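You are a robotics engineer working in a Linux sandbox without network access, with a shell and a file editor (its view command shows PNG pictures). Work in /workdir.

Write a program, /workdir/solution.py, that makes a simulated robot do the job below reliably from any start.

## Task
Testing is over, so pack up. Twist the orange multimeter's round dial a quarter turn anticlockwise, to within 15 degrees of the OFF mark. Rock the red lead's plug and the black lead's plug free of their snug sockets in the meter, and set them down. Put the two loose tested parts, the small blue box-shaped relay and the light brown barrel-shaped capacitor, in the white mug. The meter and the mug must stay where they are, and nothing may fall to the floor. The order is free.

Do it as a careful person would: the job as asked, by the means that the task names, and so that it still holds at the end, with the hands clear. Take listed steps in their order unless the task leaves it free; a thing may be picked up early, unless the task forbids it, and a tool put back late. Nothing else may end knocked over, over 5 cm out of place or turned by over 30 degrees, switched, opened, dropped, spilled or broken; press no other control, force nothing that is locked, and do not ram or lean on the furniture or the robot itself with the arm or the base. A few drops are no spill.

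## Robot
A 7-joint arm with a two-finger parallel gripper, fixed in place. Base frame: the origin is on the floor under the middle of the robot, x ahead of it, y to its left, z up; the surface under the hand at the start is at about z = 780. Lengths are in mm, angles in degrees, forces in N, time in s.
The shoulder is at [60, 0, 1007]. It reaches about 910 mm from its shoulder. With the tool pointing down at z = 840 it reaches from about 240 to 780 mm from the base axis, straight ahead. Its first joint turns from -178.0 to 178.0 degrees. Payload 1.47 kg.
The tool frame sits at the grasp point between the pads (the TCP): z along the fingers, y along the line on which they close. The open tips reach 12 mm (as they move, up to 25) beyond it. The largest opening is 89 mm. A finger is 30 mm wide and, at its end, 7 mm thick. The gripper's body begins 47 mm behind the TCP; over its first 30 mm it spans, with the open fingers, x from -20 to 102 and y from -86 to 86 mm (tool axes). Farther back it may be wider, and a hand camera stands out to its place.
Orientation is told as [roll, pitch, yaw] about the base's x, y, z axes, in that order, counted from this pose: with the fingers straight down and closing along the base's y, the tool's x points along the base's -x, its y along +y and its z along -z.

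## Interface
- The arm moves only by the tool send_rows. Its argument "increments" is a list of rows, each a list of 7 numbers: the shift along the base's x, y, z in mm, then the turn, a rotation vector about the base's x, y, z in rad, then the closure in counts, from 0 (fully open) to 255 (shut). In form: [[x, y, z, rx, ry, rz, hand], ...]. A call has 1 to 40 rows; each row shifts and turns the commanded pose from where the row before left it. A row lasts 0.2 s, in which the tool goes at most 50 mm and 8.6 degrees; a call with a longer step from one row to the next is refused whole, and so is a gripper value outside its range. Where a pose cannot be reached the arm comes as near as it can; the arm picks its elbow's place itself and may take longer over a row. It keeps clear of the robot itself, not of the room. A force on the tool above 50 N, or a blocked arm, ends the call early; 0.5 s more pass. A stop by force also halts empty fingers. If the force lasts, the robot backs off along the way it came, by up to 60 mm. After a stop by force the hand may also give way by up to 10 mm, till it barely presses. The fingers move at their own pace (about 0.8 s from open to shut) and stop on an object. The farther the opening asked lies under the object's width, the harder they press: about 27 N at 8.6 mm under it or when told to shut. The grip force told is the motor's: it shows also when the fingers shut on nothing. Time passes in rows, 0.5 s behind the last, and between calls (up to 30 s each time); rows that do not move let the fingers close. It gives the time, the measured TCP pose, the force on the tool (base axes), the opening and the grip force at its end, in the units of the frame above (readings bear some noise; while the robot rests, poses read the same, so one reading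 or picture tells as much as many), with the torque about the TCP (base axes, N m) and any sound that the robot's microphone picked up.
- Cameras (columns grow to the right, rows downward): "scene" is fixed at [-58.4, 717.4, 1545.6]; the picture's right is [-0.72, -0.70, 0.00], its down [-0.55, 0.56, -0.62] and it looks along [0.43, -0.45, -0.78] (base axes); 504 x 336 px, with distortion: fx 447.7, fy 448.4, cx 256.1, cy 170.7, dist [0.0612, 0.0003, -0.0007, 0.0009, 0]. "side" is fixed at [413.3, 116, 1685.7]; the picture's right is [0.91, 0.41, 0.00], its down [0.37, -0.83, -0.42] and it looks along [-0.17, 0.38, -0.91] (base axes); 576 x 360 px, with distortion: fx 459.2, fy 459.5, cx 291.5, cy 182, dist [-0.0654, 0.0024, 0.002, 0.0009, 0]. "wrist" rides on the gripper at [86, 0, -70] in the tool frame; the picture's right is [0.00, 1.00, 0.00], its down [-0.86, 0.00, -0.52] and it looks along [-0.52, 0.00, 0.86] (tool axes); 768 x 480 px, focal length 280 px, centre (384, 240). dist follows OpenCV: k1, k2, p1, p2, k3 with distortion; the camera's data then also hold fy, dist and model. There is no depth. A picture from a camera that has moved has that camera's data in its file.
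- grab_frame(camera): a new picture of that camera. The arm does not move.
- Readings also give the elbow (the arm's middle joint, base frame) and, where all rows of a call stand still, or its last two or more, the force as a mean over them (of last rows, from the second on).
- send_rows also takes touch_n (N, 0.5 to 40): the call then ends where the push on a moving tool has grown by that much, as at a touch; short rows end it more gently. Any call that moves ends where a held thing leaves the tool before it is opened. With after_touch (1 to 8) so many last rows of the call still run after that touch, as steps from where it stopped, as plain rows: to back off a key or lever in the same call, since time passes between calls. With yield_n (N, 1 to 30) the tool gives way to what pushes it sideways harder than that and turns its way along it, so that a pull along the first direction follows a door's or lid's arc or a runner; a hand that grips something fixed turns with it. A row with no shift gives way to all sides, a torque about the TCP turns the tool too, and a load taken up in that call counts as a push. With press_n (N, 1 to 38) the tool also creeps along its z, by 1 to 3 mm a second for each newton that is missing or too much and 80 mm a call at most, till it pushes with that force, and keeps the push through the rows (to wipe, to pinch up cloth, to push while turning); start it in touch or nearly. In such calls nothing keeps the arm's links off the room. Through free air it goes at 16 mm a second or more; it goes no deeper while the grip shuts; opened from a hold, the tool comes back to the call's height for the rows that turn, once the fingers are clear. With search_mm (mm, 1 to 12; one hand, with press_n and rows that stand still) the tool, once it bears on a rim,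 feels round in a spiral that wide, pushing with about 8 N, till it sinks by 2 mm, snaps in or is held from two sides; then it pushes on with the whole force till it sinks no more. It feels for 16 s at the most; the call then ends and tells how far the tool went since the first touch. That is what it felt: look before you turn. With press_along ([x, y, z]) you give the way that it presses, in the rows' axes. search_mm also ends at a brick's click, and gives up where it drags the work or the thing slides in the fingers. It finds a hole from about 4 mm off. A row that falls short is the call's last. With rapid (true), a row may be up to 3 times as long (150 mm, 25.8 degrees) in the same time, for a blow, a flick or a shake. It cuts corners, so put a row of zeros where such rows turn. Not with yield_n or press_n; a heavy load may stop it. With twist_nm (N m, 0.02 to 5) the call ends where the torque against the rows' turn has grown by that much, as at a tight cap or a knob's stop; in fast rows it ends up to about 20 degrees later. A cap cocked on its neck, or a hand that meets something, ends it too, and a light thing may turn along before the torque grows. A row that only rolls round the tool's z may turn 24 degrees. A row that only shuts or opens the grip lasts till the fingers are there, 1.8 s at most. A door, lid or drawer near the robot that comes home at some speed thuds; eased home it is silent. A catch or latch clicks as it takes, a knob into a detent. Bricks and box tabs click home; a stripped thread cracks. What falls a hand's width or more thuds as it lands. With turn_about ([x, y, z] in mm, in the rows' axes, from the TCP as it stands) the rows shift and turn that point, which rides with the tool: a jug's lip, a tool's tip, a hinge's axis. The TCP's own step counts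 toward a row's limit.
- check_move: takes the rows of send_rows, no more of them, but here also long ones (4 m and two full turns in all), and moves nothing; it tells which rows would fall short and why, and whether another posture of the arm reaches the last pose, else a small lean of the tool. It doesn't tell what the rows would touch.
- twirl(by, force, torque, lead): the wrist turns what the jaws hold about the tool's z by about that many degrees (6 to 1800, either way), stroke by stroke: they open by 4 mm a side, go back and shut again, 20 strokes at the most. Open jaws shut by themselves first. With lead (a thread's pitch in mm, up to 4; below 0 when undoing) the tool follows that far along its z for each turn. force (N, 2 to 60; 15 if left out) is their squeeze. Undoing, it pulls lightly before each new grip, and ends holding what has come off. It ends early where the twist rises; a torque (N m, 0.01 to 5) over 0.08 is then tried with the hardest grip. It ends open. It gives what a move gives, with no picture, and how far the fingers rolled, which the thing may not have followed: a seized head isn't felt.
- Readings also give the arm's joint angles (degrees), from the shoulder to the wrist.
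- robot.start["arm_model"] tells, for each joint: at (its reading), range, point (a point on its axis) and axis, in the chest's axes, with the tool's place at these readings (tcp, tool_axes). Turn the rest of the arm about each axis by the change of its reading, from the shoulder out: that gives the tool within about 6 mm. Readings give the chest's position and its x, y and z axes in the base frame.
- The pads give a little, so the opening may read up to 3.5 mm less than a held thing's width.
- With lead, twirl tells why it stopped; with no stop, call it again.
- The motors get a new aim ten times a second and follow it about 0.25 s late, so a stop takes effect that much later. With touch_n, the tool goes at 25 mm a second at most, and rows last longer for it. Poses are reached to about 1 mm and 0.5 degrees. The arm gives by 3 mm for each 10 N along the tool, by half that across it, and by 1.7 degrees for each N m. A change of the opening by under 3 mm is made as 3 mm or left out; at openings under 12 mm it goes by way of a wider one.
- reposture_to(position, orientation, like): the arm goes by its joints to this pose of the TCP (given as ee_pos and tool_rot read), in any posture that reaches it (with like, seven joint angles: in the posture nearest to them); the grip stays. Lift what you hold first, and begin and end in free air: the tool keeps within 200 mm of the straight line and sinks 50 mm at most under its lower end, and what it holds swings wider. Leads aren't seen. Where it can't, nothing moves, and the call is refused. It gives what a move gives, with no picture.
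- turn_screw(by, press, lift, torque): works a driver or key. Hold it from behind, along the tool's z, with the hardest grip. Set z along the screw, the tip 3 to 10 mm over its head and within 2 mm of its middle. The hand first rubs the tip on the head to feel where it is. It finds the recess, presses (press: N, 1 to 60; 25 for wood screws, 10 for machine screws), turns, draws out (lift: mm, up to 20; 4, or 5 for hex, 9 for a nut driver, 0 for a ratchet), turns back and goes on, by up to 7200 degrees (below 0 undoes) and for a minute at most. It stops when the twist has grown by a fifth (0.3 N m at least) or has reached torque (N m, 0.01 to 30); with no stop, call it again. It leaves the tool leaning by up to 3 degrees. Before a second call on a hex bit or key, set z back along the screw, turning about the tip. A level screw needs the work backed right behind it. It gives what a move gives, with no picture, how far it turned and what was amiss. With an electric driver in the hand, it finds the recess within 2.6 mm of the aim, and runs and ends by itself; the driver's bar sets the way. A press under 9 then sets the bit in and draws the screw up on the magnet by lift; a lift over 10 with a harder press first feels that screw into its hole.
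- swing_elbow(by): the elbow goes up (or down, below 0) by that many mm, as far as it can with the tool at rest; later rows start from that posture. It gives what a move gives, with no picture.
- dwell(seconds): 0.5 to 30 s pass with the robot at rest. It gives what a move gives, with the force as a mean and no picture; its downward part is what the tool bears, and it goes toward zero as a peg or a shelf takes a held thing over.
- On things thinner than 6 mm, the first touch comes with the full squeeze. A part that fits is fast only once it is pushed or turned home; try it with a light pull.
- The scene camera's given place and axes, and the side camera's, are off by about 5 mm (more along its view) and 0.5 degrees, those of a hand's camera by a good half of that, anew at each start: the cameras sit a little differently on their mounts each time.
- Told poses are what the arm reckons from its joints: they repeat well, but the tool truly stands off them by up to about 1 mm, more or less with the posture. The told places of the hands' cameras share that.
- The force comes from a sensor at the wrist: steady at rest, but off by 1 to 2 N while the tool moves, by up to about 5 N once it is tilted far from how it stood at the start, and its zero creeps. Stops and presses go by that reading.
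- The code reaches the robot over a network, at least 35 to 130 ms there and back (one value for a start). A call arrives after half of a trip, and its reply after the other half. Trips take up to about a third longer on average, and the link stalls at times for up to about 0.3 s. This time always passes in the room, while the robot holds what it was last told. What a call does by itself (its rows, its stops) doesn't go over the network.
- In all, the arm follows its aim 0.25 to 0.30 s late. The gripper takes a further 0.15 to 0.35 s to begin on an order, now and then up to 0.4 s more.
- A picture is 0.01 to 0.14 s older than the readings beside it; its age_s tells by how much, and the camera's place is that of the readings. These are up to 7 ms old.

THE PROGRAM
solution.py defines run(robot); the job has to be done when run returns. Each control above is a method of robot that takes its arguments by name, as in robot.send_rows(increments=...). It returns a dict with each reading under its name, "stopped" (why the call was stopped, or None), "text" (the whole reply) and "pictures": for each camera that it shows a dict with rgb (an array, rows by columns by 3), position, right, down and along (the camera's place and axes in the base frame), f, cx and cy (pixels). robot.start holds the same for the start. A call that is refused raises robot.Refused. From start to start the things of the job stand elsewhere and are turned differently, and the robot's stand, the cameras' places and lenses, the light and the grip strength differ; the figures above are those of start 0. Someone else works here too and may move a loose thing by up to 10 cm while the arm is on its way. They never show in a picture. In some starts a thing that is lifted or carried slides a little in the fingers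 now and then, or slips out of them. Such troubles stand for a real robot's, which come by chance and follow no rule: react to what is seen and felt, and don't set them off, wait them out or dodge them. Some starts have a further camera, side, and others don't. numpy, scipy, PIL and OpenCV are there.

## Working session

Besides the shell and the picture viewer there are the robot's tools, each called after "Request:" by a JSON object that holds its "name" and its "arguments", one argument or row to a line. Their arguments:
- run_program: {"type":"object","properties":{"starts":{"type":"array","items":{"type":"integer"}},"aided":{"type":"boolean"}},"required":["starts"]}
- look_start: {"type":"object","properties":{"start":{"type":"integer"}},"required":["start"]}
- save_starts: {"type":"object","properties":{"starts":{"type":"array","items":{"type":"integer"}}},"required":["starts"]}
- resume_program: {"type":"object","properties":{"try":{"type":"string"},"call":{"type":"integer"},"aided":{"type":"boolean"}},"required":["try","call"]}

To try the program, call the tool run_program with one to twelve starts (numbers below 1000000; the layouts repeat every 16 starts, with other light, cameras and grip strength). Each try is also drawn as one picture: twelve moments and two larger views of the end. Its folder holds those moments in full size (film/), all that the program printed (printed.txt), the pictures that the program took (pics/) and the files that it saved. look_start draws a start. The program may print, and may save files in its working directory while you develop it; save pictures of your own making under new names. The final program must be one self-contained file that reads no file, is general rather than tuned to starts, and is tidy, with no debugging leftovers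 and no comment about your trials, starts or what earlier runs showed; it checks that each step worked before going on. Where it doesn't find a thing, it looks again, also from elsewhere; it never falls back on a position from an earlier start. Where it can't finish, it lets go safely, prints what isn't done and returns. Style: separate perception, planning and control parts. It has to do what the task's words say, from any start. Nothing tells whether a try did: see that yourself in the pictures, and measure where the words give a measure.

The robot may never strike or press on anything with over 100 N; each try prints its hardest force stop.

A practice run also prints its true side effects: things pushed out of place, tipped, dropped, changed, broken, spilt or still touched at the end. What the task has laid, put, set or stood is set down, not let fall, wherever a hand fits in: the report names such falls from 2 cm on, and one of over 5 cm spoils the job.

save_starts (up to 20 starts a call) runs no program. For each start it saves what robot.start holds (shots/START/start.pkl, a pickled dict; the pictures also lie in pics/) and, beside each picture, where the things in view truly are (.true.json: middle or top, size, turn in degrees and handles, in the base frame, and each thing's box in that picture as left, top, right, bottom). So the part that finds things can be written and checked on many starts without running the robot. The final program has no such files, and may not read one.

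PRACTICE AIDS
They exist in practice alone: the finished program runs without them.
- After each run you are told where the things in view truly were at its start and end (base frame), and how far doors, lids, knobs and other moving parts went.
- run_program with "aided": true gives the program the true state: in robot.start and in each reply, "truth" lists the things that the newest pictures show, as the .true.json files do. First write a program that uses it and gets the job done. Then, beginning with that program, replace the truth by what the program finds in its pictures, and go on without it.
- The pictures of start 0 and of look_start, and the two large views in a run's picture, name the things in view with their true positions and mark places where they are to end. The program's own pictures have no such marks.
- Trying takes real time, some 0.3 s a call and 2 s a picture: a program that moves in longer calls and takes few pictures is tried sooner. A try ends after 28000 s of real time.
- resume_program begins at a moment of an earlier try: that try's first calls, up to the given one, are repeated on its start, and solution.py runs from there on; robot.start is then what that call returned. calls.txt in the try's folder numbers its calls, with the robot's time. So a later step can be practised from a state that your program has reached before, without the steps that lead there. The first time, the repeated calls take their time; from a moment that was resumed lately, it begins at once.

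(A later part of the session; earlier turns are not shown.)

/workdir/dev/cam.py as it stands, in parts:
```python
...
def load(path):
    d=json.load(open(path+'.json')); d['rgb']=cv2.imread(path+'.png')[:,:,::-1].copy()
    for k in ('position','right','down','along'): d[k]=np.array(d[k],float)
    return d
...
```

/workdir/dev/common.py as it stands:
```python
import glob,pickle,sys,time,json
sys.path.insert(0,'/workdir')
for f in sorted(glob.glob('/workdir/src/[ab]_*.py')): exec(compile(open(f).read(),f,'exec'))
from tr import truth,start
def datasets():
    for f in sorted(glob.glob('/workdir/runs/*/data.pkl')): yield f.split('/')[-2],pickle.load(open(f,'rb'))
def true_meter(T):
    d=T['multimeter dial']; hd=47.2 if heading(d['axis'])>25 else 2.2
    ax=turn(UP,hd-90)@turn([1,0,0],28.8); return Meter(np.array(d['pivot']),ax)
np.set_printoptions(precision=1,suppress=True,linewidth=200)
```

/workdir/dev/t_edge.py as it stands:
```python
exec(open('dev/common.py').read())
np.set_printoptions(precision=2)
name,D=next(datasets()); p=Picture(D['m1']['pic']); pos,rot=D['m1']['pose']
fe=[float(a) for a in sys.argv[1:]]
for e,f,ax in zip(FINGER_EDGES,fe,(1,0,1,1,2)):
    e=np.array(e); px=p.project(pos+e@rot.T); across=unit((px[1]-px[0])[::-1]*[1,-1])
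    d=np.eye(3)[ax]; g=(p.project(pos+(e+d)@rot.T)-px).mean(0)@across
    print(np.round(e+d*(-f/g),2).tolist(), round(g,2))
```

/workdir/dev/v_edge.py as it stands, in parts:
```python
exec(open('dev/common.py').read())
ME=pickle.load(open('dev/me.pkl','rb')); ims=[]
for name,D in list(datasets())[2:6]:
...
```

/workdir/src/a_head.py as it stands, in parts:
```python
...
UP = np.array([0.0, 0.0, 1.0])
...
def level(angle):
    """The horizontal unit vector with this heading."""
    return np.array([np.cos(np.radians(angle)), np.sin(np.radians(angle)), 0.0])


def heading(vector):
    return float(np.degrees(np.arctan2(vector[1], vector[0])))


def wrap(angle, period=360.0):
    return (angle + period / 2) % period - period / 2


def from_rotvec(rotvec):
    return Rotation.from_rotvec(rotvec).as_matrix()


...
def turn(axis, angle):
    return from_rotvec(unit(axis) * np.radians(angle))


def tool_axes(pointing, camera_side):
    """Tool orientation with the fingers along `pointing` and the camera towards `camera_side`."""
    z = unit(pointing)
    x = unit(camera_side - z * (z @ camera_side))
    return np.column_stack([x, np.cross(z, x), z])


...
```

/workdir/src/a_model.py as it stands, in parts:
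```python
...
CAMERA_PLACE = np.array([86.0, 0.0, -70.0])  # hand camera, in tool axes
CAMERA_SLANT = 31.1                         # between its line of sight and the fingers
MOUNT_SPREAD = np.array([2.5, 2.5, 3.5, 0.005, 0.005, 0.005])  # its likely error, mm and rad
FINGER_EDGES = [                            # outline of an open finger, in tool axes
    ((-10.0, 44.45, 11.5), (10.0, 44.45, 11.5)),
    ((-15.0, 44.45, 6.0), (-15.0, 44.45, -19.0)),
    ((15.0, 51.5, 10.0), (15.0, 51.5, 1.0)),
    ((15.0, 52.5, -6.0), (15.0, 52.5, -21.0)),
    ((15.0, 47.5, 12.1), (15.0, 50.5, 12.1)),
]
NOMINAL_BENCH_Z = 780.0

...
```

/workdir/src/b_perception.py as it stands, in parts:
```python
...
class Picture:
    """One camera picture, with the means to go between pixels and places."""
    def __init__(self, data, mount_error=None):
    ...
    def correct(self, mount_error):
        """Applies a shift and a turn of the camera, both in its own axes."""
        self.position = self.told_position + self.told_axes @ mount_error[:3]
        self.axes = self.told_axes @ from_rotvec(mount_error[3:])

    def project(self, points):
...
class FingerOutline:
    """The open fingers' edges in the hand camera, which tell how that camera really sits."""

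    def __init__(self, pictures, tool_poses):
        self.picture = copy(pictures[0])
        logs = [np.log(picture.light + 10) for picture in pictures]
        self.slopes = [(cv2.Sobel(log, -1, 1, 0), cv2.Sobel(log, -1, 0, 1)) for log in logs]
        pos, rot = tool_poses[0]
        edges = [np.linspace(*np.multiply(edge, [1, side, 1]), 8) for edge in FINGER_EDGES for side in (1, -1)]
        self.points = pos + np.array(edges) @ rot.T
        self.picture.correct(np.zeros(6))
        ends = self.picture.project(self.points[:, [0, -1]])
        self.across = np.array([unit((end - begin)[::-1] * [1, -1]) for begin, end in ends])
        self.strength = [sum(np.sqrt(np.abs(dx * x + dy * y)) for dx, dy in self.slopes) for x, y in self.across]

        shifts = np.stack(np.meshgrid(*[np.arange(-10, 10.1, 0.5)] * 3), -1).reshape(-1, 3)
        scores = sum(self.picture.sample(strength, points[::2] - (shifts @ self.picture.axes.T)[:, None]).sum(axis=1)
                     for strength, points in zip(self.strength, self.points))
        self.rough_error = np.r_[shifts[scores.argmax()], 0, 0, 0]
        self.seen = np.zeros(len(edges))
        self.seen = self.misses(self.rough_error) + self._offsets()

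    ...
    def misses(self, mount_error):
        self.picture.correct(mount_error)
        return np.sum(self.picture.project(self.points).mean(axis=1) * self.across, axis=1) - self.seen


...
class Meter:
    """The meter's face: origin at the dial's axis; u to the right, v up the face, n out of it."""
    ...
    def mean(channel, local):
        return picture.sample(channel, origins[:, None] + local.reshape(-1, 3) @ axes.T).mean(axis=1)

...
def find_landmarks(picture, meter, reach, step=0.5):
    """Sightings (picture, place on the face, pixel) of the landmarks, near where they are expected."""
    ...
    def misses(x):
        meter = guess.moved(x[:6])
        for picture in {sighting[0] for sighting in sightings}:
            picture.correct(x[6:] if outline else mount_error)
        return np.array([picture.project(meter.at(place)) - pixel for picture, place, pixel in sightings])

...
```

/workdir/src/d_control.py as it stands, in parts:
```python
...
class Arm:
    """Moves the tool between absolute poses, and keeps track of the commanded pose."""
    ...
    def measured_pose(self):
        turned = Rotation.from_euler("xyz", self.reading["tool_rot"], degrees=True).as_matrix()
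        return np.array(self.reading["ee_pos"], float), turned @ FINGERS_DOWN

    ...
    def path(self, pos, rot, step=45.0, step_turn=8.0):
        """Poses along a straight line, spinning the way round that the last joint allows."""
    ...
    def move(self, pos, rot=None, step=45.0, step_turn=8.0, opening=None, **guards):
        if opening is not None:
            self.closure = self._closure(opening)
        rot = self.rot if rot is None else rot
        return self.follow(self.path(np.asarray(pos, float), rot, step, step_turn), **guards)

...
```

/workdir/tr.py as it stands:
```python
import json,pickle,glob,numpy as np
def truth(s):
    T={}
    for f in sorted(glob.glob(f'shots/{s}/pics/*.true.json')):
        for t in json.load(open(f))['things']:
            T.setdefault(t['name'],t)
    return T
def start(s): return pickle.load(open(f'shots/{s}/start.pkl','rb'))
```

```bash
cd /workdir && ls runs/009_start0 runs/009_start0/pics | head -60; head -20 runs/009_start0/calls.txt; cat runs/009_start0/pics/$(ls runs/009_start0/pics | grep wrist.json | sed -n 3p); cat dev/lib0.py | head -70
```

```text
runs/009_start0:
calls.txt
data.pkl
film
film.png
pics
printed.txt
solution.py

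runs/009_start0/pics:
000_scene.json
000_scene.png
000_side.json
000_side.png
000_wrist.json
000_wrist.png
002_wrist.json
002_wrist.png
004_wrist.json
004_wrist.png
007_wrist.json
007_wrist.png
010_wrist.json
010_wrist.png
014_wrist.json
014_wrist.png
016_wrist.json
016_wrist.png
017_scene.json
017_scene.png
018_side.json
018_side.png
020_wrist.json
020_wrist.png
023_wrist.json
023_wrist.png
026_wrist.json
026_wrist.png
030_wrist.json
030_wrist.png
033_wrist.json
033_wrist.png
036_wrist.json
036_wrist.png
039_wrist.json
039_wrist.png
1 2.0 s send_rows
2 2.0 s grab_frame
3 3.8 s send_rows
4 3.8 s grab_frame
5 5.6 s send_rows
6 5.6 s grab_frame
7 8.6 s send_rows
8 9.6 s swing_elbow
9 9.7 s grab_frame
10 11.5 s send_rows
11 12.5 s swing_elbow
12 12.5 s grab_frame
13 16.3 s send_rows
14 16.4 s grab_frame
15 16.4 s grab_frame
16 16.5 s grab_frame
17 19.1 s send_rows
18 19.1 s grab_frame
19 22.1 s send_rows
20 22.2 s grab_frame
{"position": [378.5, 579.7, 1044.4], "right": [0.5964, 0.6392, 0.4856], "down": [0.7318, -0.6815, -0.0018], "along": [0.3298, 0.3565, -0.8742], "f": 279.5, "cx": 384.0, "cy": 240.0, "age_s": 0.05}import numpy as np, cv2, pickle, json
from scipy.spatial.transform import Rotation as Rot
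R0=np.diag([-1.,1,-1])
def unit(v): v=np.asarray(v,float); return v/np.linalg.norm(v)
def rot_of(rpy): return Rot.from_euler('xyz',rpy,degrees=True).as_matrix()@R0
def rpy_of(R): return Rot.from_matrix(R@R0.T).as_euler('xyz',degrees=True)
def frame(z,x):
    z=unit(z); x=unit(np.asarray(x,float)-z*np.dot(x,z)); return np.column_stack([x,np.cross(z,x),z])
def rv(axis,deg): return Rot.from_rotvec(unit(axis)*np.radians(deg)).as_matrix()
KNOWN={'stopped','text','t','ee_pos','tool_rot','force','wrist_torque','opening','grasp_force','joint angles','elbow','chest position','chest axes','truth','pictures',"joints allow a turn about the tool's z of"}
class Arm:
    def __init__(s,robot):
        s.r=robot; s.hand=0; s.T={}; s.take(robot.start); s.P=s.p.copy(); s.Q=s.R.copy()
        w=robot.start['pictures']['wrist'] if 'wrist' in robot.start.get('pictures',{}) else s.look()
        s.cp=s.R.T@(w['position']-s.p); s.cR=s.R.T@np.column_stack([w['right'],w['down'],w['along']])
    def take(s,d):
        s.last=d
        if 'ee_pos' in d:
            s.p=np.array(d['ee_pos'],float); s.R=rot_of(d['tool_rot'])
        tr=d.get('truth')
        if tr:
            for t in (tr['things'] if isinstance(tr,dict) else tr): s.T[t['name']]=t
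        return d
    def rows(s,p,R,step=40,ang=7,hand=None):
        d=np.asarray(p)-s.P; w=Rot.from_matrix(R@s.Q.T).as_rotvec()
        n=max(1,int(np.ceil(max(np.linalg.norm(d)/step,np.degrees(np.linalg.norm(w))/ang))))
        if hand is not None: s.hand=hand
        return [[*map(float,d/n),*map(float,w/n),s.hand]]*n
    def go(s,p,R=None,step=40,ang=7,hand=None,**k):
        R=s.Q if R is None else R
        rows=s.rows(p,R,step,ang,hand)
        for i in range(0,len(rows),40):
            d=s.take(s.r.send_rows(increments=rows[i:i+40],**k))
            if d['stopped']: print('STOP',d['stopped']); break
        s.P,s.Q=np.array(p,float),R
        if d['stopped'] or any('out of reach' in k for k in d): s.P,s.Q=s.p.copy(),s.R.copy()
        s.show('go err %.1f'%np.linalg.norm(s.p-p))
        return d
    def grip(s,h):
        s.hand=h; d=s.take(s.r.send_rows(increments=[[0,0,0,0,0,0,h]])); s.show('grip %d'%h); return d
    def show(s,m=''):
        d=s.last
        print(m,'t',d.get('t'),d['ee_pos'],d['tool_rot'],'F',d['force'],'T',d['wrist_torque'],'op',d['opening'],d['grasp_force'], {k:v for k,v in d.items() if k not in KNOWN} or '')
    def look(s,c='wrist'):
        d=s.r.grab_frame(camera=c)
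        tr=d.get('truth')
        if tr:
            for t in (tr['things'] if isinstance(tr,dict) else tr): s.T[t['name']]=t
        return d['pictures'][c]
    def view(s,target,dirn,dist,x):
        dirn=unit(dirn); up=unit(np.asarray(x,float)-dirn*np.dot(x,dirn)); down=-up
        C=np.column_stack([np.cross(down,dirn),down,dirn])
        R=C@s.cR.T; p=np.asarray(target)-dirn*dist-R@s.cp
        return p,R
def meter_frame(T):
    d=T['multimeter dial']; yaw=np.radians(T['red lead plug']['yaw']); t=np.radians(28.8)
    u=np.array([np.cos(yaw),np.sin(yaw),0]); h=np.array([-np.sin(yaw),np.cos(yaw),0])
    v=h*np.cos(t)+np.array([0,0,np.sin(t)]); n=np.cross(u,v)
    return np.array(d['pivot'],float),u,v,n
def cnt(w): return int(round(255*(1-w/88.9)))
def tip(w): return 59.1+55*np.cos(np.arcsin((w/2-9)/55))+61-150
def mf(T):
    o,u,v,n=meter_frame(T); return o-0.5*u-0.7*v,u,v,n
```

```bash
cd /workdir && cat > dev/e6.py <<'EOF'

def lean_and_spin(rot):
    axis=np.cross(-UP,rot[:,2]); s=np.linalg.norm(axis)
    lean=axis*(np.arctan2(s,-rot[2,2])/s) if s>1e-9 else np.zeros(3)
    return lean, heading(-(from_rotvec(-lean)@rot)[:,0])
def last_joint(b,s): return wrap(b-s-180)
def run(robot):
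    np.set_printoptions(precision=1,suppress=True)
    a=Arm(robot); T={t['name']:t for t in robot.start['truth']}
    p=robot.start['pictures']['wrist']; pos,rot=a.measured_pose(); print((p['position']-pos)@rot)
    hd=47;h=level(hd); u=level(hd-90); v=h*np.cos(np.radians(28.8))+UP*np.sin(np.radians(28.8)); n=np.cross(u,v); o=np.array(T['multimeter dial']['pivot'])
    for P,R in ((o+260*n-60*h,tool_axes(-n,-u)),(o+100*n+25*v+25*u,tool_axes(-n,-u)),(o+100*n+15*v,tool_axes(-n,v))):
        a.move(P,R); pos,rot=a.measured_pose()
        for i in range(2):
            d=robot.grab_frame(camera='wrist'); p=d['pictures']['wrist']
            print(pos-P,np.array(d['ee_pos'])-P if 'ee_pos' in d else list(d),(p['position']-pos)@rot)
            a.reading=robot.dwell(seconds=1); pos,rot=a.measured_pose()
    print(d['text'])
EOF
cat src/a_head.py src/a_model.py src/d_control.py dev/e6.py > solution.py
```

```text
(no output)
```

Request:
{"name": "run_program", "arguments": {
  "starts": [0],
  "aided": true
}}

```text
start 0: the program ran to its end; ended at 17 s after 15 calls; force stops 0; side effects: none; picture: runs/010_start0/film.png
truly, at the start (base frame, mm): multimeter dial middle [425.0, 628.0, 857.0], turned to 90.0 degrees (shut 0.0, open 135.0); red lead plug middle [416.0, 578.0, 843.0], turned -43.0 degrees; black lead plug middle [403.0, 591.0, 843.0], turned -43.0 degrees; blue relay middle [274.0, 359.0, 787.0], turned -171.0 degrees; mug middle [560.0, 428.0, 827.0], turned 90.0 degrees; bulged brown capacitor middle [231.0, 435.0, 805.0], turned 0.0 degrees; black test probe middle [352.0, 472.0, 786.0], turned 111.0 degrees; multimeter hold key middle [440.0, 679.0, 881.0], slid to -0.0 (shut 0.0, open 2.0); multimeter max key middle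 [457.0, 662.0, 881.0], slid to -0.0 (shut 0.0, open 2.0); multimeter light key middle [475.0, 646.0, 881.0], slid to -0.0 (shut 0.0, open 2.0); backlight strip middle [232.0, 695.0, 804.0], turned 0.0 degrees; backlight strip middle [200.0, 695.0, 804.0], turned 0.0 degrees; backlight strip middle [168.0, 695.0, 804.0], turned 0.0 degrees; backlight strip middle [264.0, 695.0, 804.0], turned 0.0 degrees; backlight strip middle [136.0, 695.0, 804.0], turned 0.0 degrees; multimeter middle [457.0, 662.0, 853.0], turned -43.0 degrees
truly, at the end (base frame, mm): multimeter dial middle [425.0, 628.0, 857.0], turned to 90.0 degrees (shut 0.0, open 135.0); red lead plug middle [416.0, 578.0, 843.0], turned -43.0 degrees; black lead plug middle [403.0, 591.0, 843.0], turned -43.0 degrees; blue relay middle [274.0, 359.0, 787.0], turned -171.0 degrees; mug middle [560.0, 428.0, 827.0], turned 90.0 degrees; bulged brown capacitor middle [231.0, 435.0, 805.0], turned 0.0 degrees; multimeter max key middle [457.0, 662.0, 881.0], slid to -0.0 (shut 0.0, open 2.0); multimeter hold key middle [440.0, 679.0, 881.0], slid to -0.0 (shut 0.0, open 2.0); multimeter light key middle [475.0, 646.0, 881.0], slid to -0.0 (shut 0.0, open 2.0); multimeter middle [457.0, 662.0, 853.0], turned -43.0 degrees; red test probe middle [501.0, 509.0, 786.0], turned -175.0 degrees; black spare lead middle [362.0, 738.0, 782.0]; grey spare lead middle [543.0, 607.0, 782.0]; black test probe middle [352.0, 472.0, 786.0], turned 111.0 degrees; backlight strip middle [264.0, 695.0, 804.0], turned 0.0 degrees; hanging cord plug middle [561.0, 749.0, 857.0], turned -90.0 degrees
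truly, parts that move: multimeter dial turns from 0 (shut) to 135 (open) degrees: 90 at the start, 90 to 90 on the way, 90 at the end; multimeter hold key slides from 0 (shut) to 2 (open) mm: -0 at the start, -0 to -0 on the way, -0 at the end; multimeter max key slides from 0 (shut) to 2 (open) mm: -0 at the start, -0 to -0 on the way, -0 at the end; multimeter light key slides from 0 (shut) to 2 (open) mm: -0 at the start, -0 to -0 on the way, -0 at the end
[ 87.8  -0.5 -69. ]
[-0.3 -0.  -0.1] ['stopped', 'text', 'taken', 'truth', 'pictures'] [ 87.1  -1.6 -69.6]
[-0.3 -0.2 -0.4] ['stopped', 'text', 'taken', 'truth', 'pictures'] [ 87.3  -1.7 -69.5]
[ 0.3  0.4 -0.7] ['stopped', 'text', 'taken', 'truth', 'pictures'] [ 87.1  -1.4 -69.6]
[ 0.  -0.1 -0.6] ['stopped', 'text', 'taken', 'truth', 'pictures'] [ 86.9  -1.4 -69.8]
[-0.3  0.1 -0.1] ['stopped', 'text', 'taken', 'truth', 'pictures'] [ 84.9  -0.9 -69.8]
[-0.1  0.   0. ] ['stopped', 'text', 'taken', 'truth', 'pictures'] [ 84.9  -0.9 -69.8]
taken
```

```bash
cd /workdir && cat > dev/t_edge3.py <<'EOF'
exec(open('dev/common.py').read())
np.set_printoptions(precision=2)
rows=[]
for name,D in datasets():
    A=[];b=[]
    for k,d in D.items():
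        if k in('scene','side'): continue
        p=Picture(d['pic']); pos,rot=d['pose']
        A.append(np.hstack([rot,np.eye(3)])); b.append(p.position-pos)
    A=np.vstack(A); b=np.concatenate(b); x=np.linalg.lstsq(A,b,rcond=None)[0]; r=(A@x-b).reshape(-1,3)
    e=(b.reshape(-1,3)-(A[:,:3]@CAMERA_PLACE).reshape(-1,3))
    print(name,x,r.std(0),e.mean(0),e.std(0))
    if name in('009_start0','008_start19'): print(e.T)
EOF
python dev/t_edge3.py; python - <<'EOF'
import sys; sys.path.insert(0,'/workdir')
import os; os.chdir('/workdir')
from tr import *
s=start(0); print(s['arm_model']); print(s['text'][:3000])
EOF
```

```text
007_start12 [ 86.23  -0.1  -70.73   0.79   1.36  -1.72] [0.47 0.31 0.36] [ 0.62  1.26 -1.01] [0.48 0.34 0.39]
007_start2 [ 86.21  -0.17 -70.65  -0.75   1.27  -1.7 ] [0.32 0.31 0.5 ] [-0.94  1.18 -1.08] [0.36 0.3  0.54]
007_start3 [ 86.2   -0.02 -69.89   1.37  -0.31  -0.78] [0.16 0.21 0.17] [ 1.38 -0.23 -0.85] [0.25 0.21 0.18]
008_start19 [ 86.37   0.02 -70.4   -0.85  -0.09  -0.99] [0.26 0.18 0.19] [-0.89 -0.06 -0.56] [0.28 0.35 0.2 ]
[[-0.64 -1.05 -1.5  -0.93 -0.53 -0.99 -0.74 -0.92 -0.54 -1.37 -0.78 -0.98 -0.65]
 [ 0.2   0.14  0.8  -0.07 -0.58 -0.24  0.12  0.1  -0.31  0.07 -0.45 -0.02 -0.49]
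 [-0.48 -0.27 -0.9  -0.64 -0.66 -0.39 -1.05 -0.5  -0.49 -0.4  -0.5  -0.55 -0.5 ]]
009_start0 [ 86.4    0.02 -70.38  -1.32  -0.07  -1.33] [0.2  0.17 0.14] [-1.41 -0.06 -0.91] [0.34 0.23 0.18]
[[-1.82 -1.2  -1.9  -1.17 -1.21 -1.42 -1.92 -1.39 -0.72 -1.77 -1.14 -1.43 -1.24]
 [-0.15  0.04  0.11  0.   -0.31  0.18 -0.04  0.5  -0.43 -0.29 -0.14 -0.   -0.23]
 [-1.37 -0.76 -1.04 -0.8  -0.88 -0.63 -0.95 -1.1  -0.79 -1.   -0.85 -0.75 -0.9 ]]
009_start1 [ 86.49  -0.01 -70.47  -1.05  -0.08  -1.15] [0.4  0.23 0.22] [-1.14 -0.08 -0.63] [0.6  0.24 0.2 ]
009_start10 [ 86.4   -0.06 -70.53   0.33   1.59  -1.5 ] [0.53 0.17 0.18] [ 0.24  1.56 -0.95] [0.64 0.14 0.2 ]
009_start15 [ 86.29   0.02 -69.39   1.02  -0.06  -0.21] [0.17 0.22 0.43] [ 1.05  0.12 -0.73] [0.3  0.31 0.48]
009_start4 [ 86.28  -0.08 -69.91  -0.96  -0.63  -0.74] [0.27 0.12 0.17] [-1.   -0.56 -0.78] [0.38 0.18 0.16]
009_start6 [ 86.28  -0.02 -70.28  -0.92   0.67  -1.35] [0.32 0.25 0.48] [-0.98  0.66 -1.04] [0.39 0.24 0.5 ]
009_start7 [ 86.28  -0.   -70.34  -0.89   0.85  -1.16] [0.22 0.25 0.34] [-0.95  0.84 -0.8 ] [0.34 0.27 0.31]
009_start9 [ 86.36  -0.02 -69.86  -0.48   1.26  -0.85] [0.25 0.27 0.33] [-0.51  1.36 -0.93] [0.36 0.37 0.34]
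{'at': [70.42, -2.2, 0.66, 95.8, 0.03, 86.37, -108.94], 'range': [[-175.0, 175.0], [-116.0, 118.0], [-175.0, 175.0], [-3.0, 181.0], [-175.0, 175.0], [-95.0, 178.0], [-175.0, 175.0]], 'point': [[60.0, 0.0, 0.0], [60.0, 0.0, 0.0], [56.2, -10.6, 292.8], [73.2, 39.0, 294.8], [185.6, 367.0, 350.7], [185.6, 367.0, 350.7], [210.3, 438.9, 253.7]], 'axis': [[0.0, 0.0, 1.0], [-0.9422, 0.3351, 0.0], [-0.0129, -0.0362, 0.9993], [-0.946, 0.3242, -0.0004], [0.3236, 0.9441, -0.0628], [-0.946, 0.3243, 0.0001], [0.0001, 0.0005, -1.0]], 'slides': [False, False, False, False, False, False, False], 'tcp': [210.3, 439.0, 103.9], 'tool_axes': [[-1.0, -0.0004, -0.0001], [-0.0004, 1.0, 0.0005], [0.0001, 0.0005, -1.0]]}
t: 0.0
ee_pos: [210.3, 439.1, 1111.0]
tool_rot: [0.0, 0.0, 0.0]
force: [0.0, 0.0, 0.0]
wrist_torque: [0.0, 0.0, 0.0]
opening: 88.9
grasp_force: 0.1
joint angles: [70.4, -2.2, 0.7, 95.8, 0.0, 86.4, -108.9]
elbow: [73.0, 39.0, 1301.9]
chest position: [0.1, -0.0, 1007.1]
chest axes: [[1.0, 0.0, 0.0], [0.0, 1.0, 0.0], [0.0, 0.0, 1.0]]
```

```bash
cd /workdir && cat > dev/t_gba.py <<'EOF'
exec(open('dev/common.py').read())
np.set_printoptions(precision=2)
ME=pickle.load(open('dev/me.pkl','rb'))
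CAX=np.array([[0,-np.cos(np.radians(31.1)),-np.sin(np.radians(31.1))],[1,0,0],[0,-np.sin(np.radians(31.1)),np.cos(np.radians(31.1))]])
for mode in ('told','tool'):
  DS=[]
  for name,D in datasets():
    me,o,ax=ME[name]; m=Meter(o,ax); ks=('m0','m1','m2','m3','m4')
    for k in ks:
        pos,rot=D[k]['pose']; pic=D[k]['pic']; rot=np.column_stack([pic['right'],pic['down'],pic['along']])@CAX.T
        D[k]['told']=np.array(pic['position'])
        if mode=='tool': pic['position']=pos+rot@CAMERA_PLACE
        D[k]['pose']=(np.array(pic['position'])-rot@CAMERA_PLACE,rot)
    ol=FingerOutline([Picture(D[k]['pic']) for k in ks],[D[k]['pose'] for k in ks])
    V=[]
    for k in ks:
        p=Picture(dict(D[k]['pic'],position=D[k]['told']),me); s=find_landmarks(p,m,4); s and V.append((Picture(D[k]['pic']),[tuple(x[1]) for x in s],np.array([x[2] for x in s])))
    DS.append((name,ol,V,true_meter(D['m4']['truth']),me))
  L=sorted({l for d in DS for v in d[2] for l in v[1]}); N=len(DS); sgn=np.array([1,-1]*5)
  def res(x,show=False):
    sc,off,dl,fe=x[0],x[1:7],x[7:7+3*len(L)].reshape(-1,3),x[25:30]; P=x[30:].reshape(N,-1); r=[dl[:,:2].ravel()/.3,dl[:,2]/[.3 if l[2] else .02 for l in L]]
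    for (name,ol,V,tm,_),q in zip(DS,P):
        me=q[:6]; m=Meter(tm.origin+tm.axes@off[:3]+q[6:9],from_rotvec(q[9:12])@tm.axes@from_rotvec(off[3:]))
        r+=[me/MOUNT_SPREAD,q[6:9]/1.0,q[9:12]/0.002]; rr=[]
        for p,ls,px in V:
            p.correct(me); r.append((p.project(m.at([(np.array(l)+dl[L.index(l)])*(1+sc) for l in ls]))-px).ravel()/.5); rr+=list(r[-1]*.5)
        r.append((ol.misses(me)-np.repeat(fe,2)*sgn)/.25)
        if show: print(name,me[:3],np.degrees(me[3:]),q[6:9],round(np.std(rr),2),round(np.std(r[-1]*.25),2))
    return np.concatenate(r)
  s=least_squares(res,np.zeros(30+12*N),x_scale='jac',loss='soft_l1',f_scale=2); x=s.x
  res(x,True); print(mode,'cost',s.cost,len(s.fun),'scale%',x[0]*100,'off',x[1:4],np.degrees(x[4:7]),'fe',x[25:30]); print((np.array(L)+x[7:25].reshape(-1,3)).tolist().__repr__()[:0])
  print(x[30:].reshape(N,-1)[:,:3].mean(0),x[30:].reshape(N,-1)[:,6:9].std(0))
EOF
python dev/t_gba.py
```

```text
007_start12 [-0.58  0.21 -3.43] [-0.06  0.09  0.  ] [ 1.94  0.68 -0.64] 0.65 0.21
007_start2 [0.07 0.39 0.28] [0.37 0.36 0.04] [ 0.49  0.25 -0.16] 0.53 0.16
007_start3 [-1.18  0.61 -3.05] [-0.42 -0.   -0.31] [ 0.54 -0.62 -0.15] 0.32 0.25
008_start19 [ 3.34 -1.1  -1.45] [ 0.1  -0.33 -0.05] [-0.83 -0.87  0.36] 0.16 0.32
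009_start0 [-1.58 -1.85  1.45] [ 0.   -0.15 -0.03] [-1.17 -0.44 -0.01] 0.28 0.24
009_start1 [ 0.31 -0.65 -6.87] [ 0.19  0.21 -0.17] [-0.88 -1.12 -0.2 ] 0.26 0.3
009_start10 [1.92 0.63 4.86] [-0.13 -0.02 -0.28] [0.79 2.03 0.62] 0.41 0.28
009_start15 [1.28 1.08 3.13] [-0.14  0.03 -0.02] [ 1.44 -0.34  0.1 ] 0.28 0.27
009_start4 [-1.6  -4.02  1.25] [ 0.35  0.07 -0.17] [-2.17 -0.09  0.48] 0.2 0.3
009_start6 [-0.26 -1.67  1.98] [ 0.33  0.5  -0.09] [-1.17  0.45 -0.79] 0.52 0.17
009_start7 [-0.83  1.56 -3.14] [-0.11  0.6  -0.23] [-0.13 -0.41  0.97] 0.25 0.28
009_start9 [-2.27  0.83 -1.11] [-0.16  0.17  0.03] [-0.16  0.68 -0.53] 0.22 0.29
told cost 247.04005092012397 966 scale% 0.2500087390314173 off [-0.59 -0.26 -3.04] [ 0.27  0.06 -0.09] fe [ 0.48 -0.93 -1.93 -2.09  1.29]

[-0.12 -0.33 -0.51] [1.15 0.83 0.51]
007_start12 [-0.62 -0.2  -4.5 ] [-0.35  0.07 -0.07] [ 0.73 -0.59 -0.5 ] 0.31 0.21
007_start2 [ 0.16  0.35 -0.77] [0.31 0.31 0.02] [ 0.8  -0.17 -0.  ] 0.22 0.16
007_start3 [-1.08  0.59 -4.06] [-0.45 -0.03 -0.28] [-0.73  0.25 -0.32] 0.22 0.22
008_start19 [ 3.14 -1.15 -2.61] [ 0.07 -0.23 -0.09] [ 0.24 -0.29  0.32] 0.34 0.3
009_start0 [-1.7  -1.96  0.47] [-0.08 -0.09 -0.05] [-0.07  0.15 -0.02] 0.15 0.25
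009_start1 [ 0.62 -0.61 -8.2 ] [ 0.21  0.11 -0.1 ] [-0.18 -0.35 -0.21] 0.53 0.25
009_start10 [1.85 0.64 3.7 ] [-0.13  0.01 -0.3 ] [0.31 0.92 0.9 ] 0.29 0.3
009_start15 [1.23 1.02 2.23] [-0.22  0.03 -0.07] [-0.07  0.13 -0.28] 0.23 0.28
009_start4 [-1.67 -4.2   0.38] [ 0.25  0.09 -0.19] [-1.5   0.97  0.16] 0.31 0.3
009_start6 [ 0.09 -1.92  1.06] [ 0.15  0.32 -0.09] [-0.53  0.31 -0.86] 0.19 0.13
009_start7 [-1.    1.45 -4.19] [-0.21  0.66 -0.26] [ 0.61 -0.57  0.96] 0.27 0.27
009_start9 [-2.46  0.8  -2.28] [-0.19  0.26  0.06] [-0.01 -0.33 -0.06] 0.29 0.31
tool cost 197.42447844749736 966 scale% 0.26863226508665855 off [ 0.09  0.23 -1.31] [ 0.24  0.02 -0.08] fe [ 1.71 -1.5  -2.78 -3.19  1.91]

[-0.12 -0.43 -1.56] [0.63 0.5  0.51]
```

```bash
cd /workdir && python - <<'EOF'
exec(open('dev/common.py').read())
T=truth(0)
for k in ('multimeter dial','red lead plug','black lead plug','multimeter','blue relay','bulged brown capacitor','mug'): print({a:b for a,b in T[k].items() if a!='box'})
for s in range(16):
    T=truth(s); m=true_meter(T); print(s,(np.array(T['multimeter dial']['centre'])-m.origin)@m.axes,(np.array(T['red lead plug']['centre'])-m.origin)@m.axes if 'red lead plug' in T else '',m.origin)
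EOF
```

```text
{'name': 'multimeter dial', 'centre': [425.0, 628.0, 857.0], 'handles': [[424.0, 626.0, 861.0]], 'moves': 'turns', 'axis': [0.33, 0.35, -0.88], 'pivot': [426.0, 629.0, 854.0], 'now': 90.0, 'shut_open': [0.0, 135.0]}
{'name': 'red lead plug', 'centre': [416.0, 578.0, 843.0], 'size': [9.0, 9.0, 22.0], 'yaw': -43.0, 'tilt': 29, 'foot_top_z': [831.0, 854.0]}
{'name': 'black lead plug', 'centre': [403.0, 591.0, 843.0], 'size': [9.0, 9.0, 22.0], 'yaw': -43.0, 'tilt': 29, 'foot_top_z': [831.0, 854.0]}
{'name': 'multimeter', 'centre': [457.0, 662.0, 853.0], 'size': [99.0, 212.0, 43.0], 'yaw': -43.0, 'tilt': 29, 'foot_top_z': [783.0, 923.0]}
{'name': 'blue relay', 'centre': [274.0, 359.0, 787.0], 'size': [19.0, 19.0, 15.0], 'yaw': -171.0, 'tilt': 0, 'foot_top_z': [780.0, 795.0]}
{'name': 'bulged brown capacitor', 'centre': [231.0, 435.0, 805.0], 'size': [34.0, 18.0, 18.0], 'yaw': 0.0, 'tilt': 0, 'foot_top_z': [796.0, 814.0]}
{'name': 'mug', 'centre': [560.0, 428.0, 827.0], 'size': [116.0, 78.0, 95.0], 'yaw': 90.0, 'tilt': 0, 'foot_top_z': [780.0, 875.0], 'handles': [[560.0, 481.0, 835.0]]}
0 [-0.1  0.2  3.3] [ 27.3 -44.   11.7] [426. 629. 854.]
1 [-0.1  0.2  3.3] [ 27.3 -44.   11.7] [276. 729. 854.]
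2 [-0.1  0.2  3.3] [ 27.3 -44.   11.7] [376. 729. 854.]
3 [-0.1 -0.3  3.6] [ 27.3 -43.9  11.6] [640. 250. 854.]
4 [-0.1  0.2  3.3] [ 27.3 -44.   11.7] [276. 729. 854.]
5 [-0.1  0.2  3.3] [ 27.3 -44.   11.7] [376. 729. 854.]
6 [-0.1  0.2  3.3] [ 27.3 -44.   11.7] [326. 729. 854.]
7 [-0.1  0.2  3.3]  [226. 729. 854.]
8 [-0.1  0.2  3.3] [ 27.3 -44.   11.7] [276. 629. 854.]
9 [-0.1  0.2  3.3] [ 27.3 -44.   11.7] [376. 679. 854.]
10 [-0.1  0.2  3.3] [ 27.3 -44.   11.7] [226. 729. 854.]
11 [-0.1  0.2  3.3] [ 27.3 -44.   11.7] [326. 729. 854.]
12 [-0.1  0.2  3.3] [ 27.3 -44.   11.7] [226. 629. 854.]
13 [-0.1  0.2  3.3] [ 27.3 -44.   11.7] [376. 729. 854.]
14 [-0.1  0.2  3.3] [ 27.3 -44.   11.7] [326. 629. 854.]
15 [-0.1  0.2  3.3] [ 27.3 -44.   11.7] [326. 679. 854.]
```

```bash
cd /workdir && python dev/t_edge.py 1.71 -1.5 -2.78 -3.19 1.91; python dev/t_edge.py 0.48 -0.93 -1.93 -2.09 1.29
```

```text
[[-10.0, 45.16, 11.5], [10.0, 45.16, 11.5]] -2.4
[[-13.67, 44.45, 6.0], [-13.67, 44.45, -19.0]] 1.13
[[15.0, 52.67, 10.0], [15.0, 52.67, 1.0]] 2.39
[[15.0, 53.62, -6.0], [15.0, 53.62, -21.0]] 2.85
[[15.0, 47.5, 11.0], [15.0, 50.5, 11.0]] 1.74
[[-10.0, 44.65, 11.5], [10.0, 44.65, 11.5]] -2.4
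[[-14.18, 44.45, 6.0], [-14.18, 44.45, -19.0]] 1.13
[[15.0, 52.31, 10.0], [15.0, 52.31, 1.0]] 2.39
[[15.0, 53.23, -6.0], [15.0, 53.23, -21.0]] 2.85
[[15.0, 47.5, 11.36], [15.0, 50.5, 11.36]] 1.74
```

```bash
cd /workdir && python - <<'EOF'
import re
p='src/a_model.py'; s=open(p).read()
a=s.index('FINGER_EDGES'); b=s.index('NOMINAL_BENCH_Z')
s=s[:a]+'''FINGER_EDGES = [                            # outline of an open finger, in tool axes
    ((-10.0, 45.1, 11.5), (10.0, 45.1, 11.5)),
    ((-13.7, 44.5, 6.0), (-13.7, 44.5, -19.0)),
    ((15.0, 52.6, 10.0), (15.0, 52.6, 1.0)),
    ((15.0, 53.6, -6.0), (15.0, 53.6, -21.0)),
    ((15.0, 47.5, 11.0), (15.0, 50.5, 11.0)),
]
'''+s[b:]
s=s.replace('''CAMERA_SLANT = 31.1                         # between its line of sight and the fingers
''','''CAMERA_SLANT = 31.1                         # between its line of sight and the fingers
CAMERA_AXES = turn([0, 1, 0], -CAMERA_SLANT) @ turn(UP, 90)
''')
open(p,'w').write(s)
p='src/b_perception.py'; s=open(p).read()
s=s.replace('''    def __init__(self, pictures, tool_poses):
        self.picture = copy(pictures[0])
''','''    def __init__(self, pictures):
        self.picture = copy(pictures[0])
        self.picture.told_position, self.picture.told_axes = CAMERA_PLACE, CAMERA_AXES
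''').replace('''        pos, rot = tool_poses[0]
''','').replace("self.points = pos + np.array(edges) @ rot.T","self.points = np.array(edges)")
open(p,'w').write(s)
p='dev/common.py'; s=open(p).read()
s=s.replace('''yield f.split('/')[-2],pickle.load(open(f,'rb'))''','''
        D=pickle.load(open(f,'rb'))
        for k,d in D.items():
            if k not in ('scene','side'): d['pic']['position']=d['pose'][0]+d['pose'][1]@CAMERA_PLACE
        yield f.split('/')[-2],D''')
open(p,'w').write(s)
EOF
sed -i "s/FingerOutline(\[Picture(D\[k\]\['pic'\]) for k in ks\],\[D\[k\]\['pose'\] for k in ks\])/FingerOutline([Picture(D[k]['pic']) for k in ks])/" dev/t_meter2.py; python -c "
exec(open('dev/common.py').read()); print(np.round(CAMERA_AXES.T,2).tolist())"; python dev/t_meter2.py
```

```text
[[0.0, 1.0, 0.0], [-0.86, 0.0, -0.52], [-0.52, 0.0, 0.86]]
007_start12 21 0.41 0.3 [ 0.9  0.5 -1.3 -0.1 -0.  -0.5] [-0.5  0.5 -4.5] [-0.3 -0.1 -4.3] [-0.3 -0.1  0. ] [43.3 42.8 45.4 42.1]
007_start2 21 0.42 0.3 [ 0.8  0.6 -0.8 -0.1 -0.1 -0.2] [ 1.   0.  -0.5] [ 0.5  0.2 -0.6] [0.2 0.2 0.1] [41.7 44.5 43.4 44.1]
007_start3 21 0.29 0.3 [-0.4 -0.5 -0.5 -0.3  0.2 -0.3] [-1.   1.5 -4. ] [-0.6  0.5 -3.8] [-0.5 -0.2 -0.2] [43.  43.3 42.7 43.4]
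008_start19 24 0.38 0.3 [ 0.4  1.  -0.9  0.1  0.3 -0. ] [ 2.5 -1.  -2.5] [ 2.8 -0.9 -2.5] [ 0.2 -0.1 -0.1] [43.8 44.1 43.9 41.9]
009_start0 24 0.24 0.3 [-0.3  0.4 -0.8 -0.2 -0.  -0.3] [-2.  -2.   0.5] [-1.3 -2.   0.6] [-0.1 -0.3  0. ] [42.7 42.6 44.  43.4]
009_start1 24 0.62 0.3 [ 0.2  0.  -1.  -0.1  0.4  0. ] [ 1.  -1.  -7.5] [ 0.2 -0.2 -8. ] [ 0.4  0.2 -0.3] [43.9 43.4 44.3 41.6]
009_start10 22 0.24 0.3 [-0.3  1.8 -0.5  0.1  0.2 -0.1] [2.  1.  3.5] [1.7 0.7 3.7] [-0.1  0.1 -0.3] [43.3 43.5 44.3 43.3]
009_start15 24 0.28 0.3 [-0.1  0.3 -0.9 -0.2  0.  -0.1] [1.5 1.5 2. ] [1.4 0.8 2.3] [-0.3 -0.   0. ] [42.3 44.5 43.  42.9]
009_start4 24 0.46 0.3 [-1.9  0.3 -0.5 -0.  -0.  -0.2] [-1.5 -4.5  0.5] [-1.1 -4.2  0.4] [ 0.2 -0.1 -0.1] [41.1 44.  43.5 43. ]
009_start6 24 0.33 0.3 [-0.6 -0.3 -1.3 -0.2  0.1 -0. ] [ 1. -2.  1.] [ 0.  -2.   1.1] [ 0.1  0.4 -0.1] [41.8 44.1 43.4 43.1]
009_start7 24 0.34 0.3 [ 0.9  0.8  0.1 -0.1 -0.1 -0. ] [ 0.5  1.5 -4. ] [-0.8  1.5 -3.9] [-0.2  0.6 -0.2] [43.7 42.7 42.8 44.6]
009_start9 24 0.43 0.3 [ 0.3  0.2 -0.8 -0.1 -0.1  0.1] [-2.  1. -2.] [-2.4  0.9 -2. ] [-0.1  0.2 -0. ] [43.7 41.2 44.5 43.8]
[-27.  -44.3   0.7] 48 [0.03, -0.03, -0.0] [0.28, 0.25, 0.0]
[ -9.  -44.3   0.7] 48 [0.01, -0.07, -0.0] [0.29, 0.26, 0.0]
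[-34.   70.7   0. ] 48 [0.09, 0.06, -0.0] [0.25, 0.19, 0.0]
[34.  70.7  0. ] 48 [-0.09, 0.1, -0.0] [0.23, 0.22, 0.0]
[-34. 121.   0.] 44 [0.11, -0.03, -0.0] [0.28, 0.19, 0.0]
[ 34. 121.   0.] 41 [-0.03, 0.02, 0.0] [0.25, 0.24, 0.0]
[0.06, -0.0, -0.04, -0.32, -0.01, 0.19, 0.15, 0.06, -0.0, 0.09] [0.09, 0.13, 0.12, 0.22, 0.21, 0.28, 0.23, 0.32, 0.05, 0.19]
[-0.   0.4 -0.8 -0.1  0.1 -0.1] [0.7 0.6 0.4 0.1 0.2 0.1]
[ 0.  -0.4 -1.4] [-0.   0.1 -0.1]
```

```bash
cd /workdir && cat > dev/v_parts.py <<'EOF'
exec(open('dev/common.py').read())
ME=pickle.load(open('dev/me.pkl','rb')); rows=[]
part={'c':'bulged brown capacitor','r':'blue relay'}[sys.argv[1][0]]; S=int(sys.argv[2]); H=int(sys.argv[3]); ims=[]
for name,D in datasets():
    for k in sys.argv[4:]:
        p=Picture(D[k]['pic'],ME[name][0] if k not in('scene','side') else None); c=np.array(D['r1']['truth'][part]['centre']); q=p.project(c)
        im=cv2.getRectSubPix(p.rgb.astype(np.uint8),(2*H,2*H),tuple(np.round(q))); ims.append(cv2.resize(im,None,fx=S,fy=S,interpolation=cv2.INTER_CUBIC))
n=int(1500/(2*H*S)); ims+=[ims[0]*0]*(-len(ims)%n)
cv2.imwrite('m0.png',np.vstack([np.hstack(ims[i:i+n]) for i in range(0,len(ims),n)])[...,::-1])
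EOF
python dev/v_parts.py c 2 60 c0 c1; cp m0.png m1.png; python dev/v_parts.py r 2 60 r0 r1
```

```text
(no output)
```

View /workdir/m1.png

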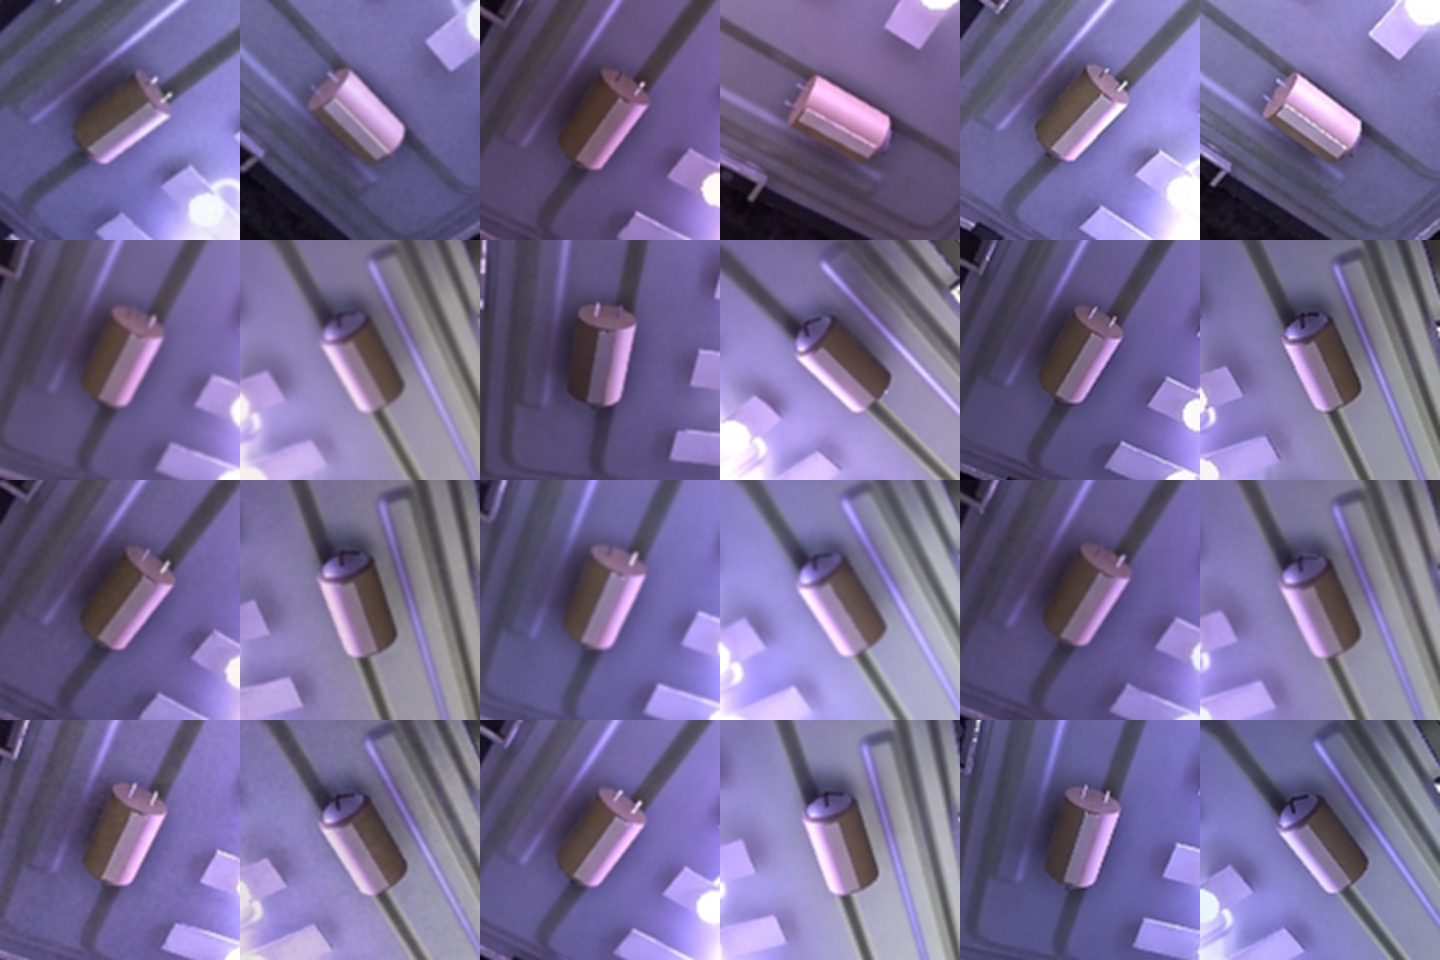

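View /workdir/m0.png

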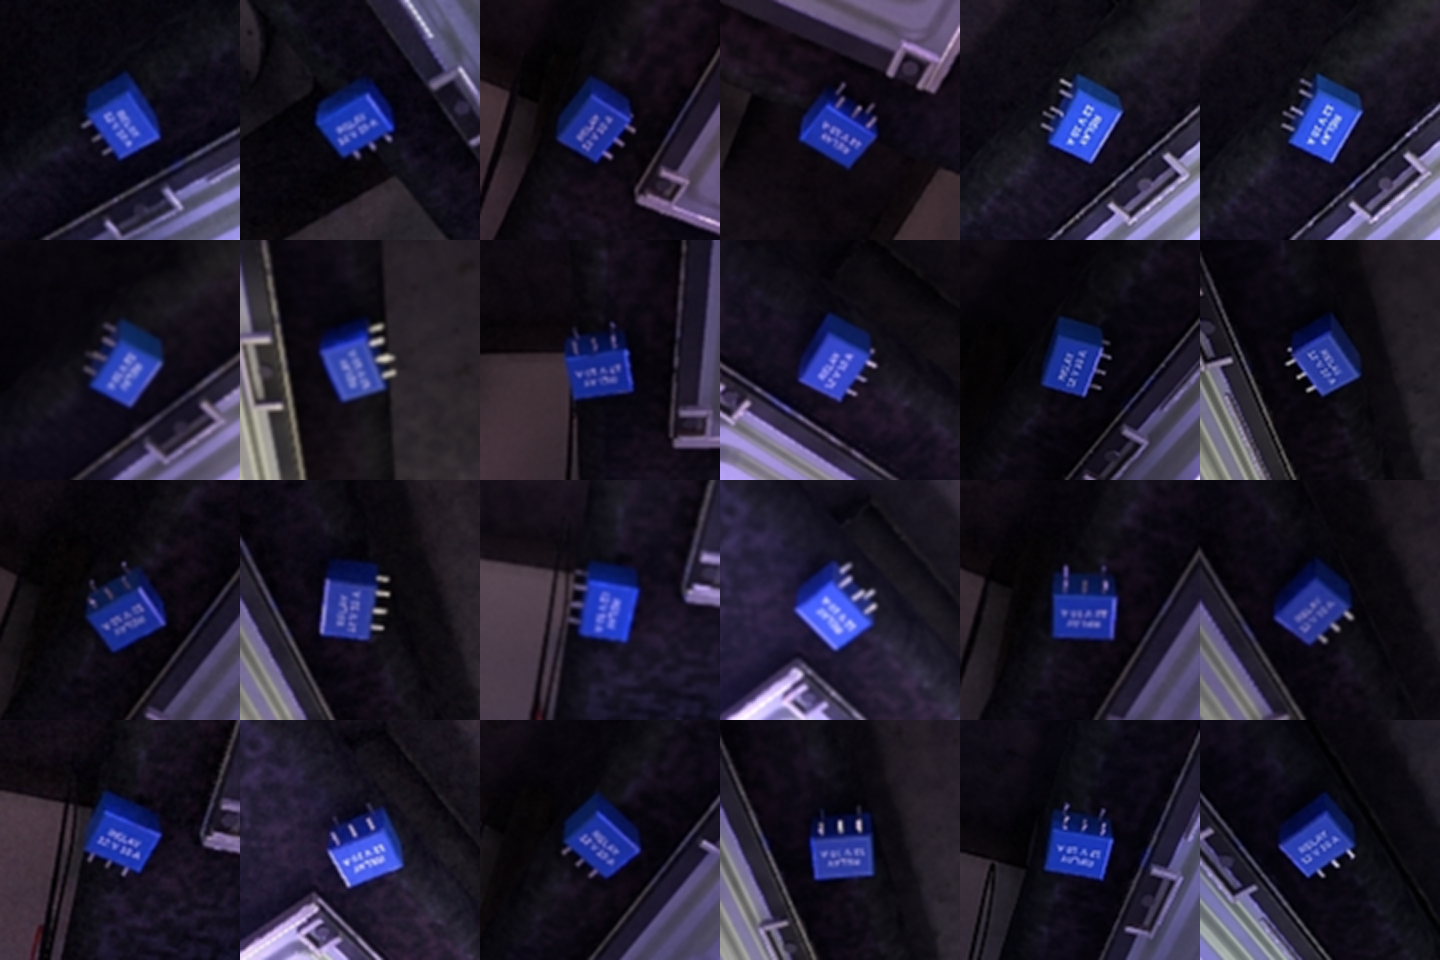

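```bash
cd /workdir && cat > dev/v_full.py <<'EOF'
exec(open('dev/common.py').read())
DS=dict(datasets()); ims=[]
for a in sys.argv[1:]:
    n,k=a.split(':'); D=[d for q,d in DS.items() if q.endswith('start'+n)][0]
    ims.append(cv2.resize(D[k]['pic']['rgb'],(768,480),interpolation=cv2.INTER_CUBIC))
cv2.imwrite('m0.png',np.vstack([np.hstack(ims[i:i+2]) for i in range(0,len(ims),2)])[...,::-1])
EOF
python dev/v_full.py 0:s0 0:m0 0:scene 0:g0 0:g1 0:g2
```

```text
(no output)
```

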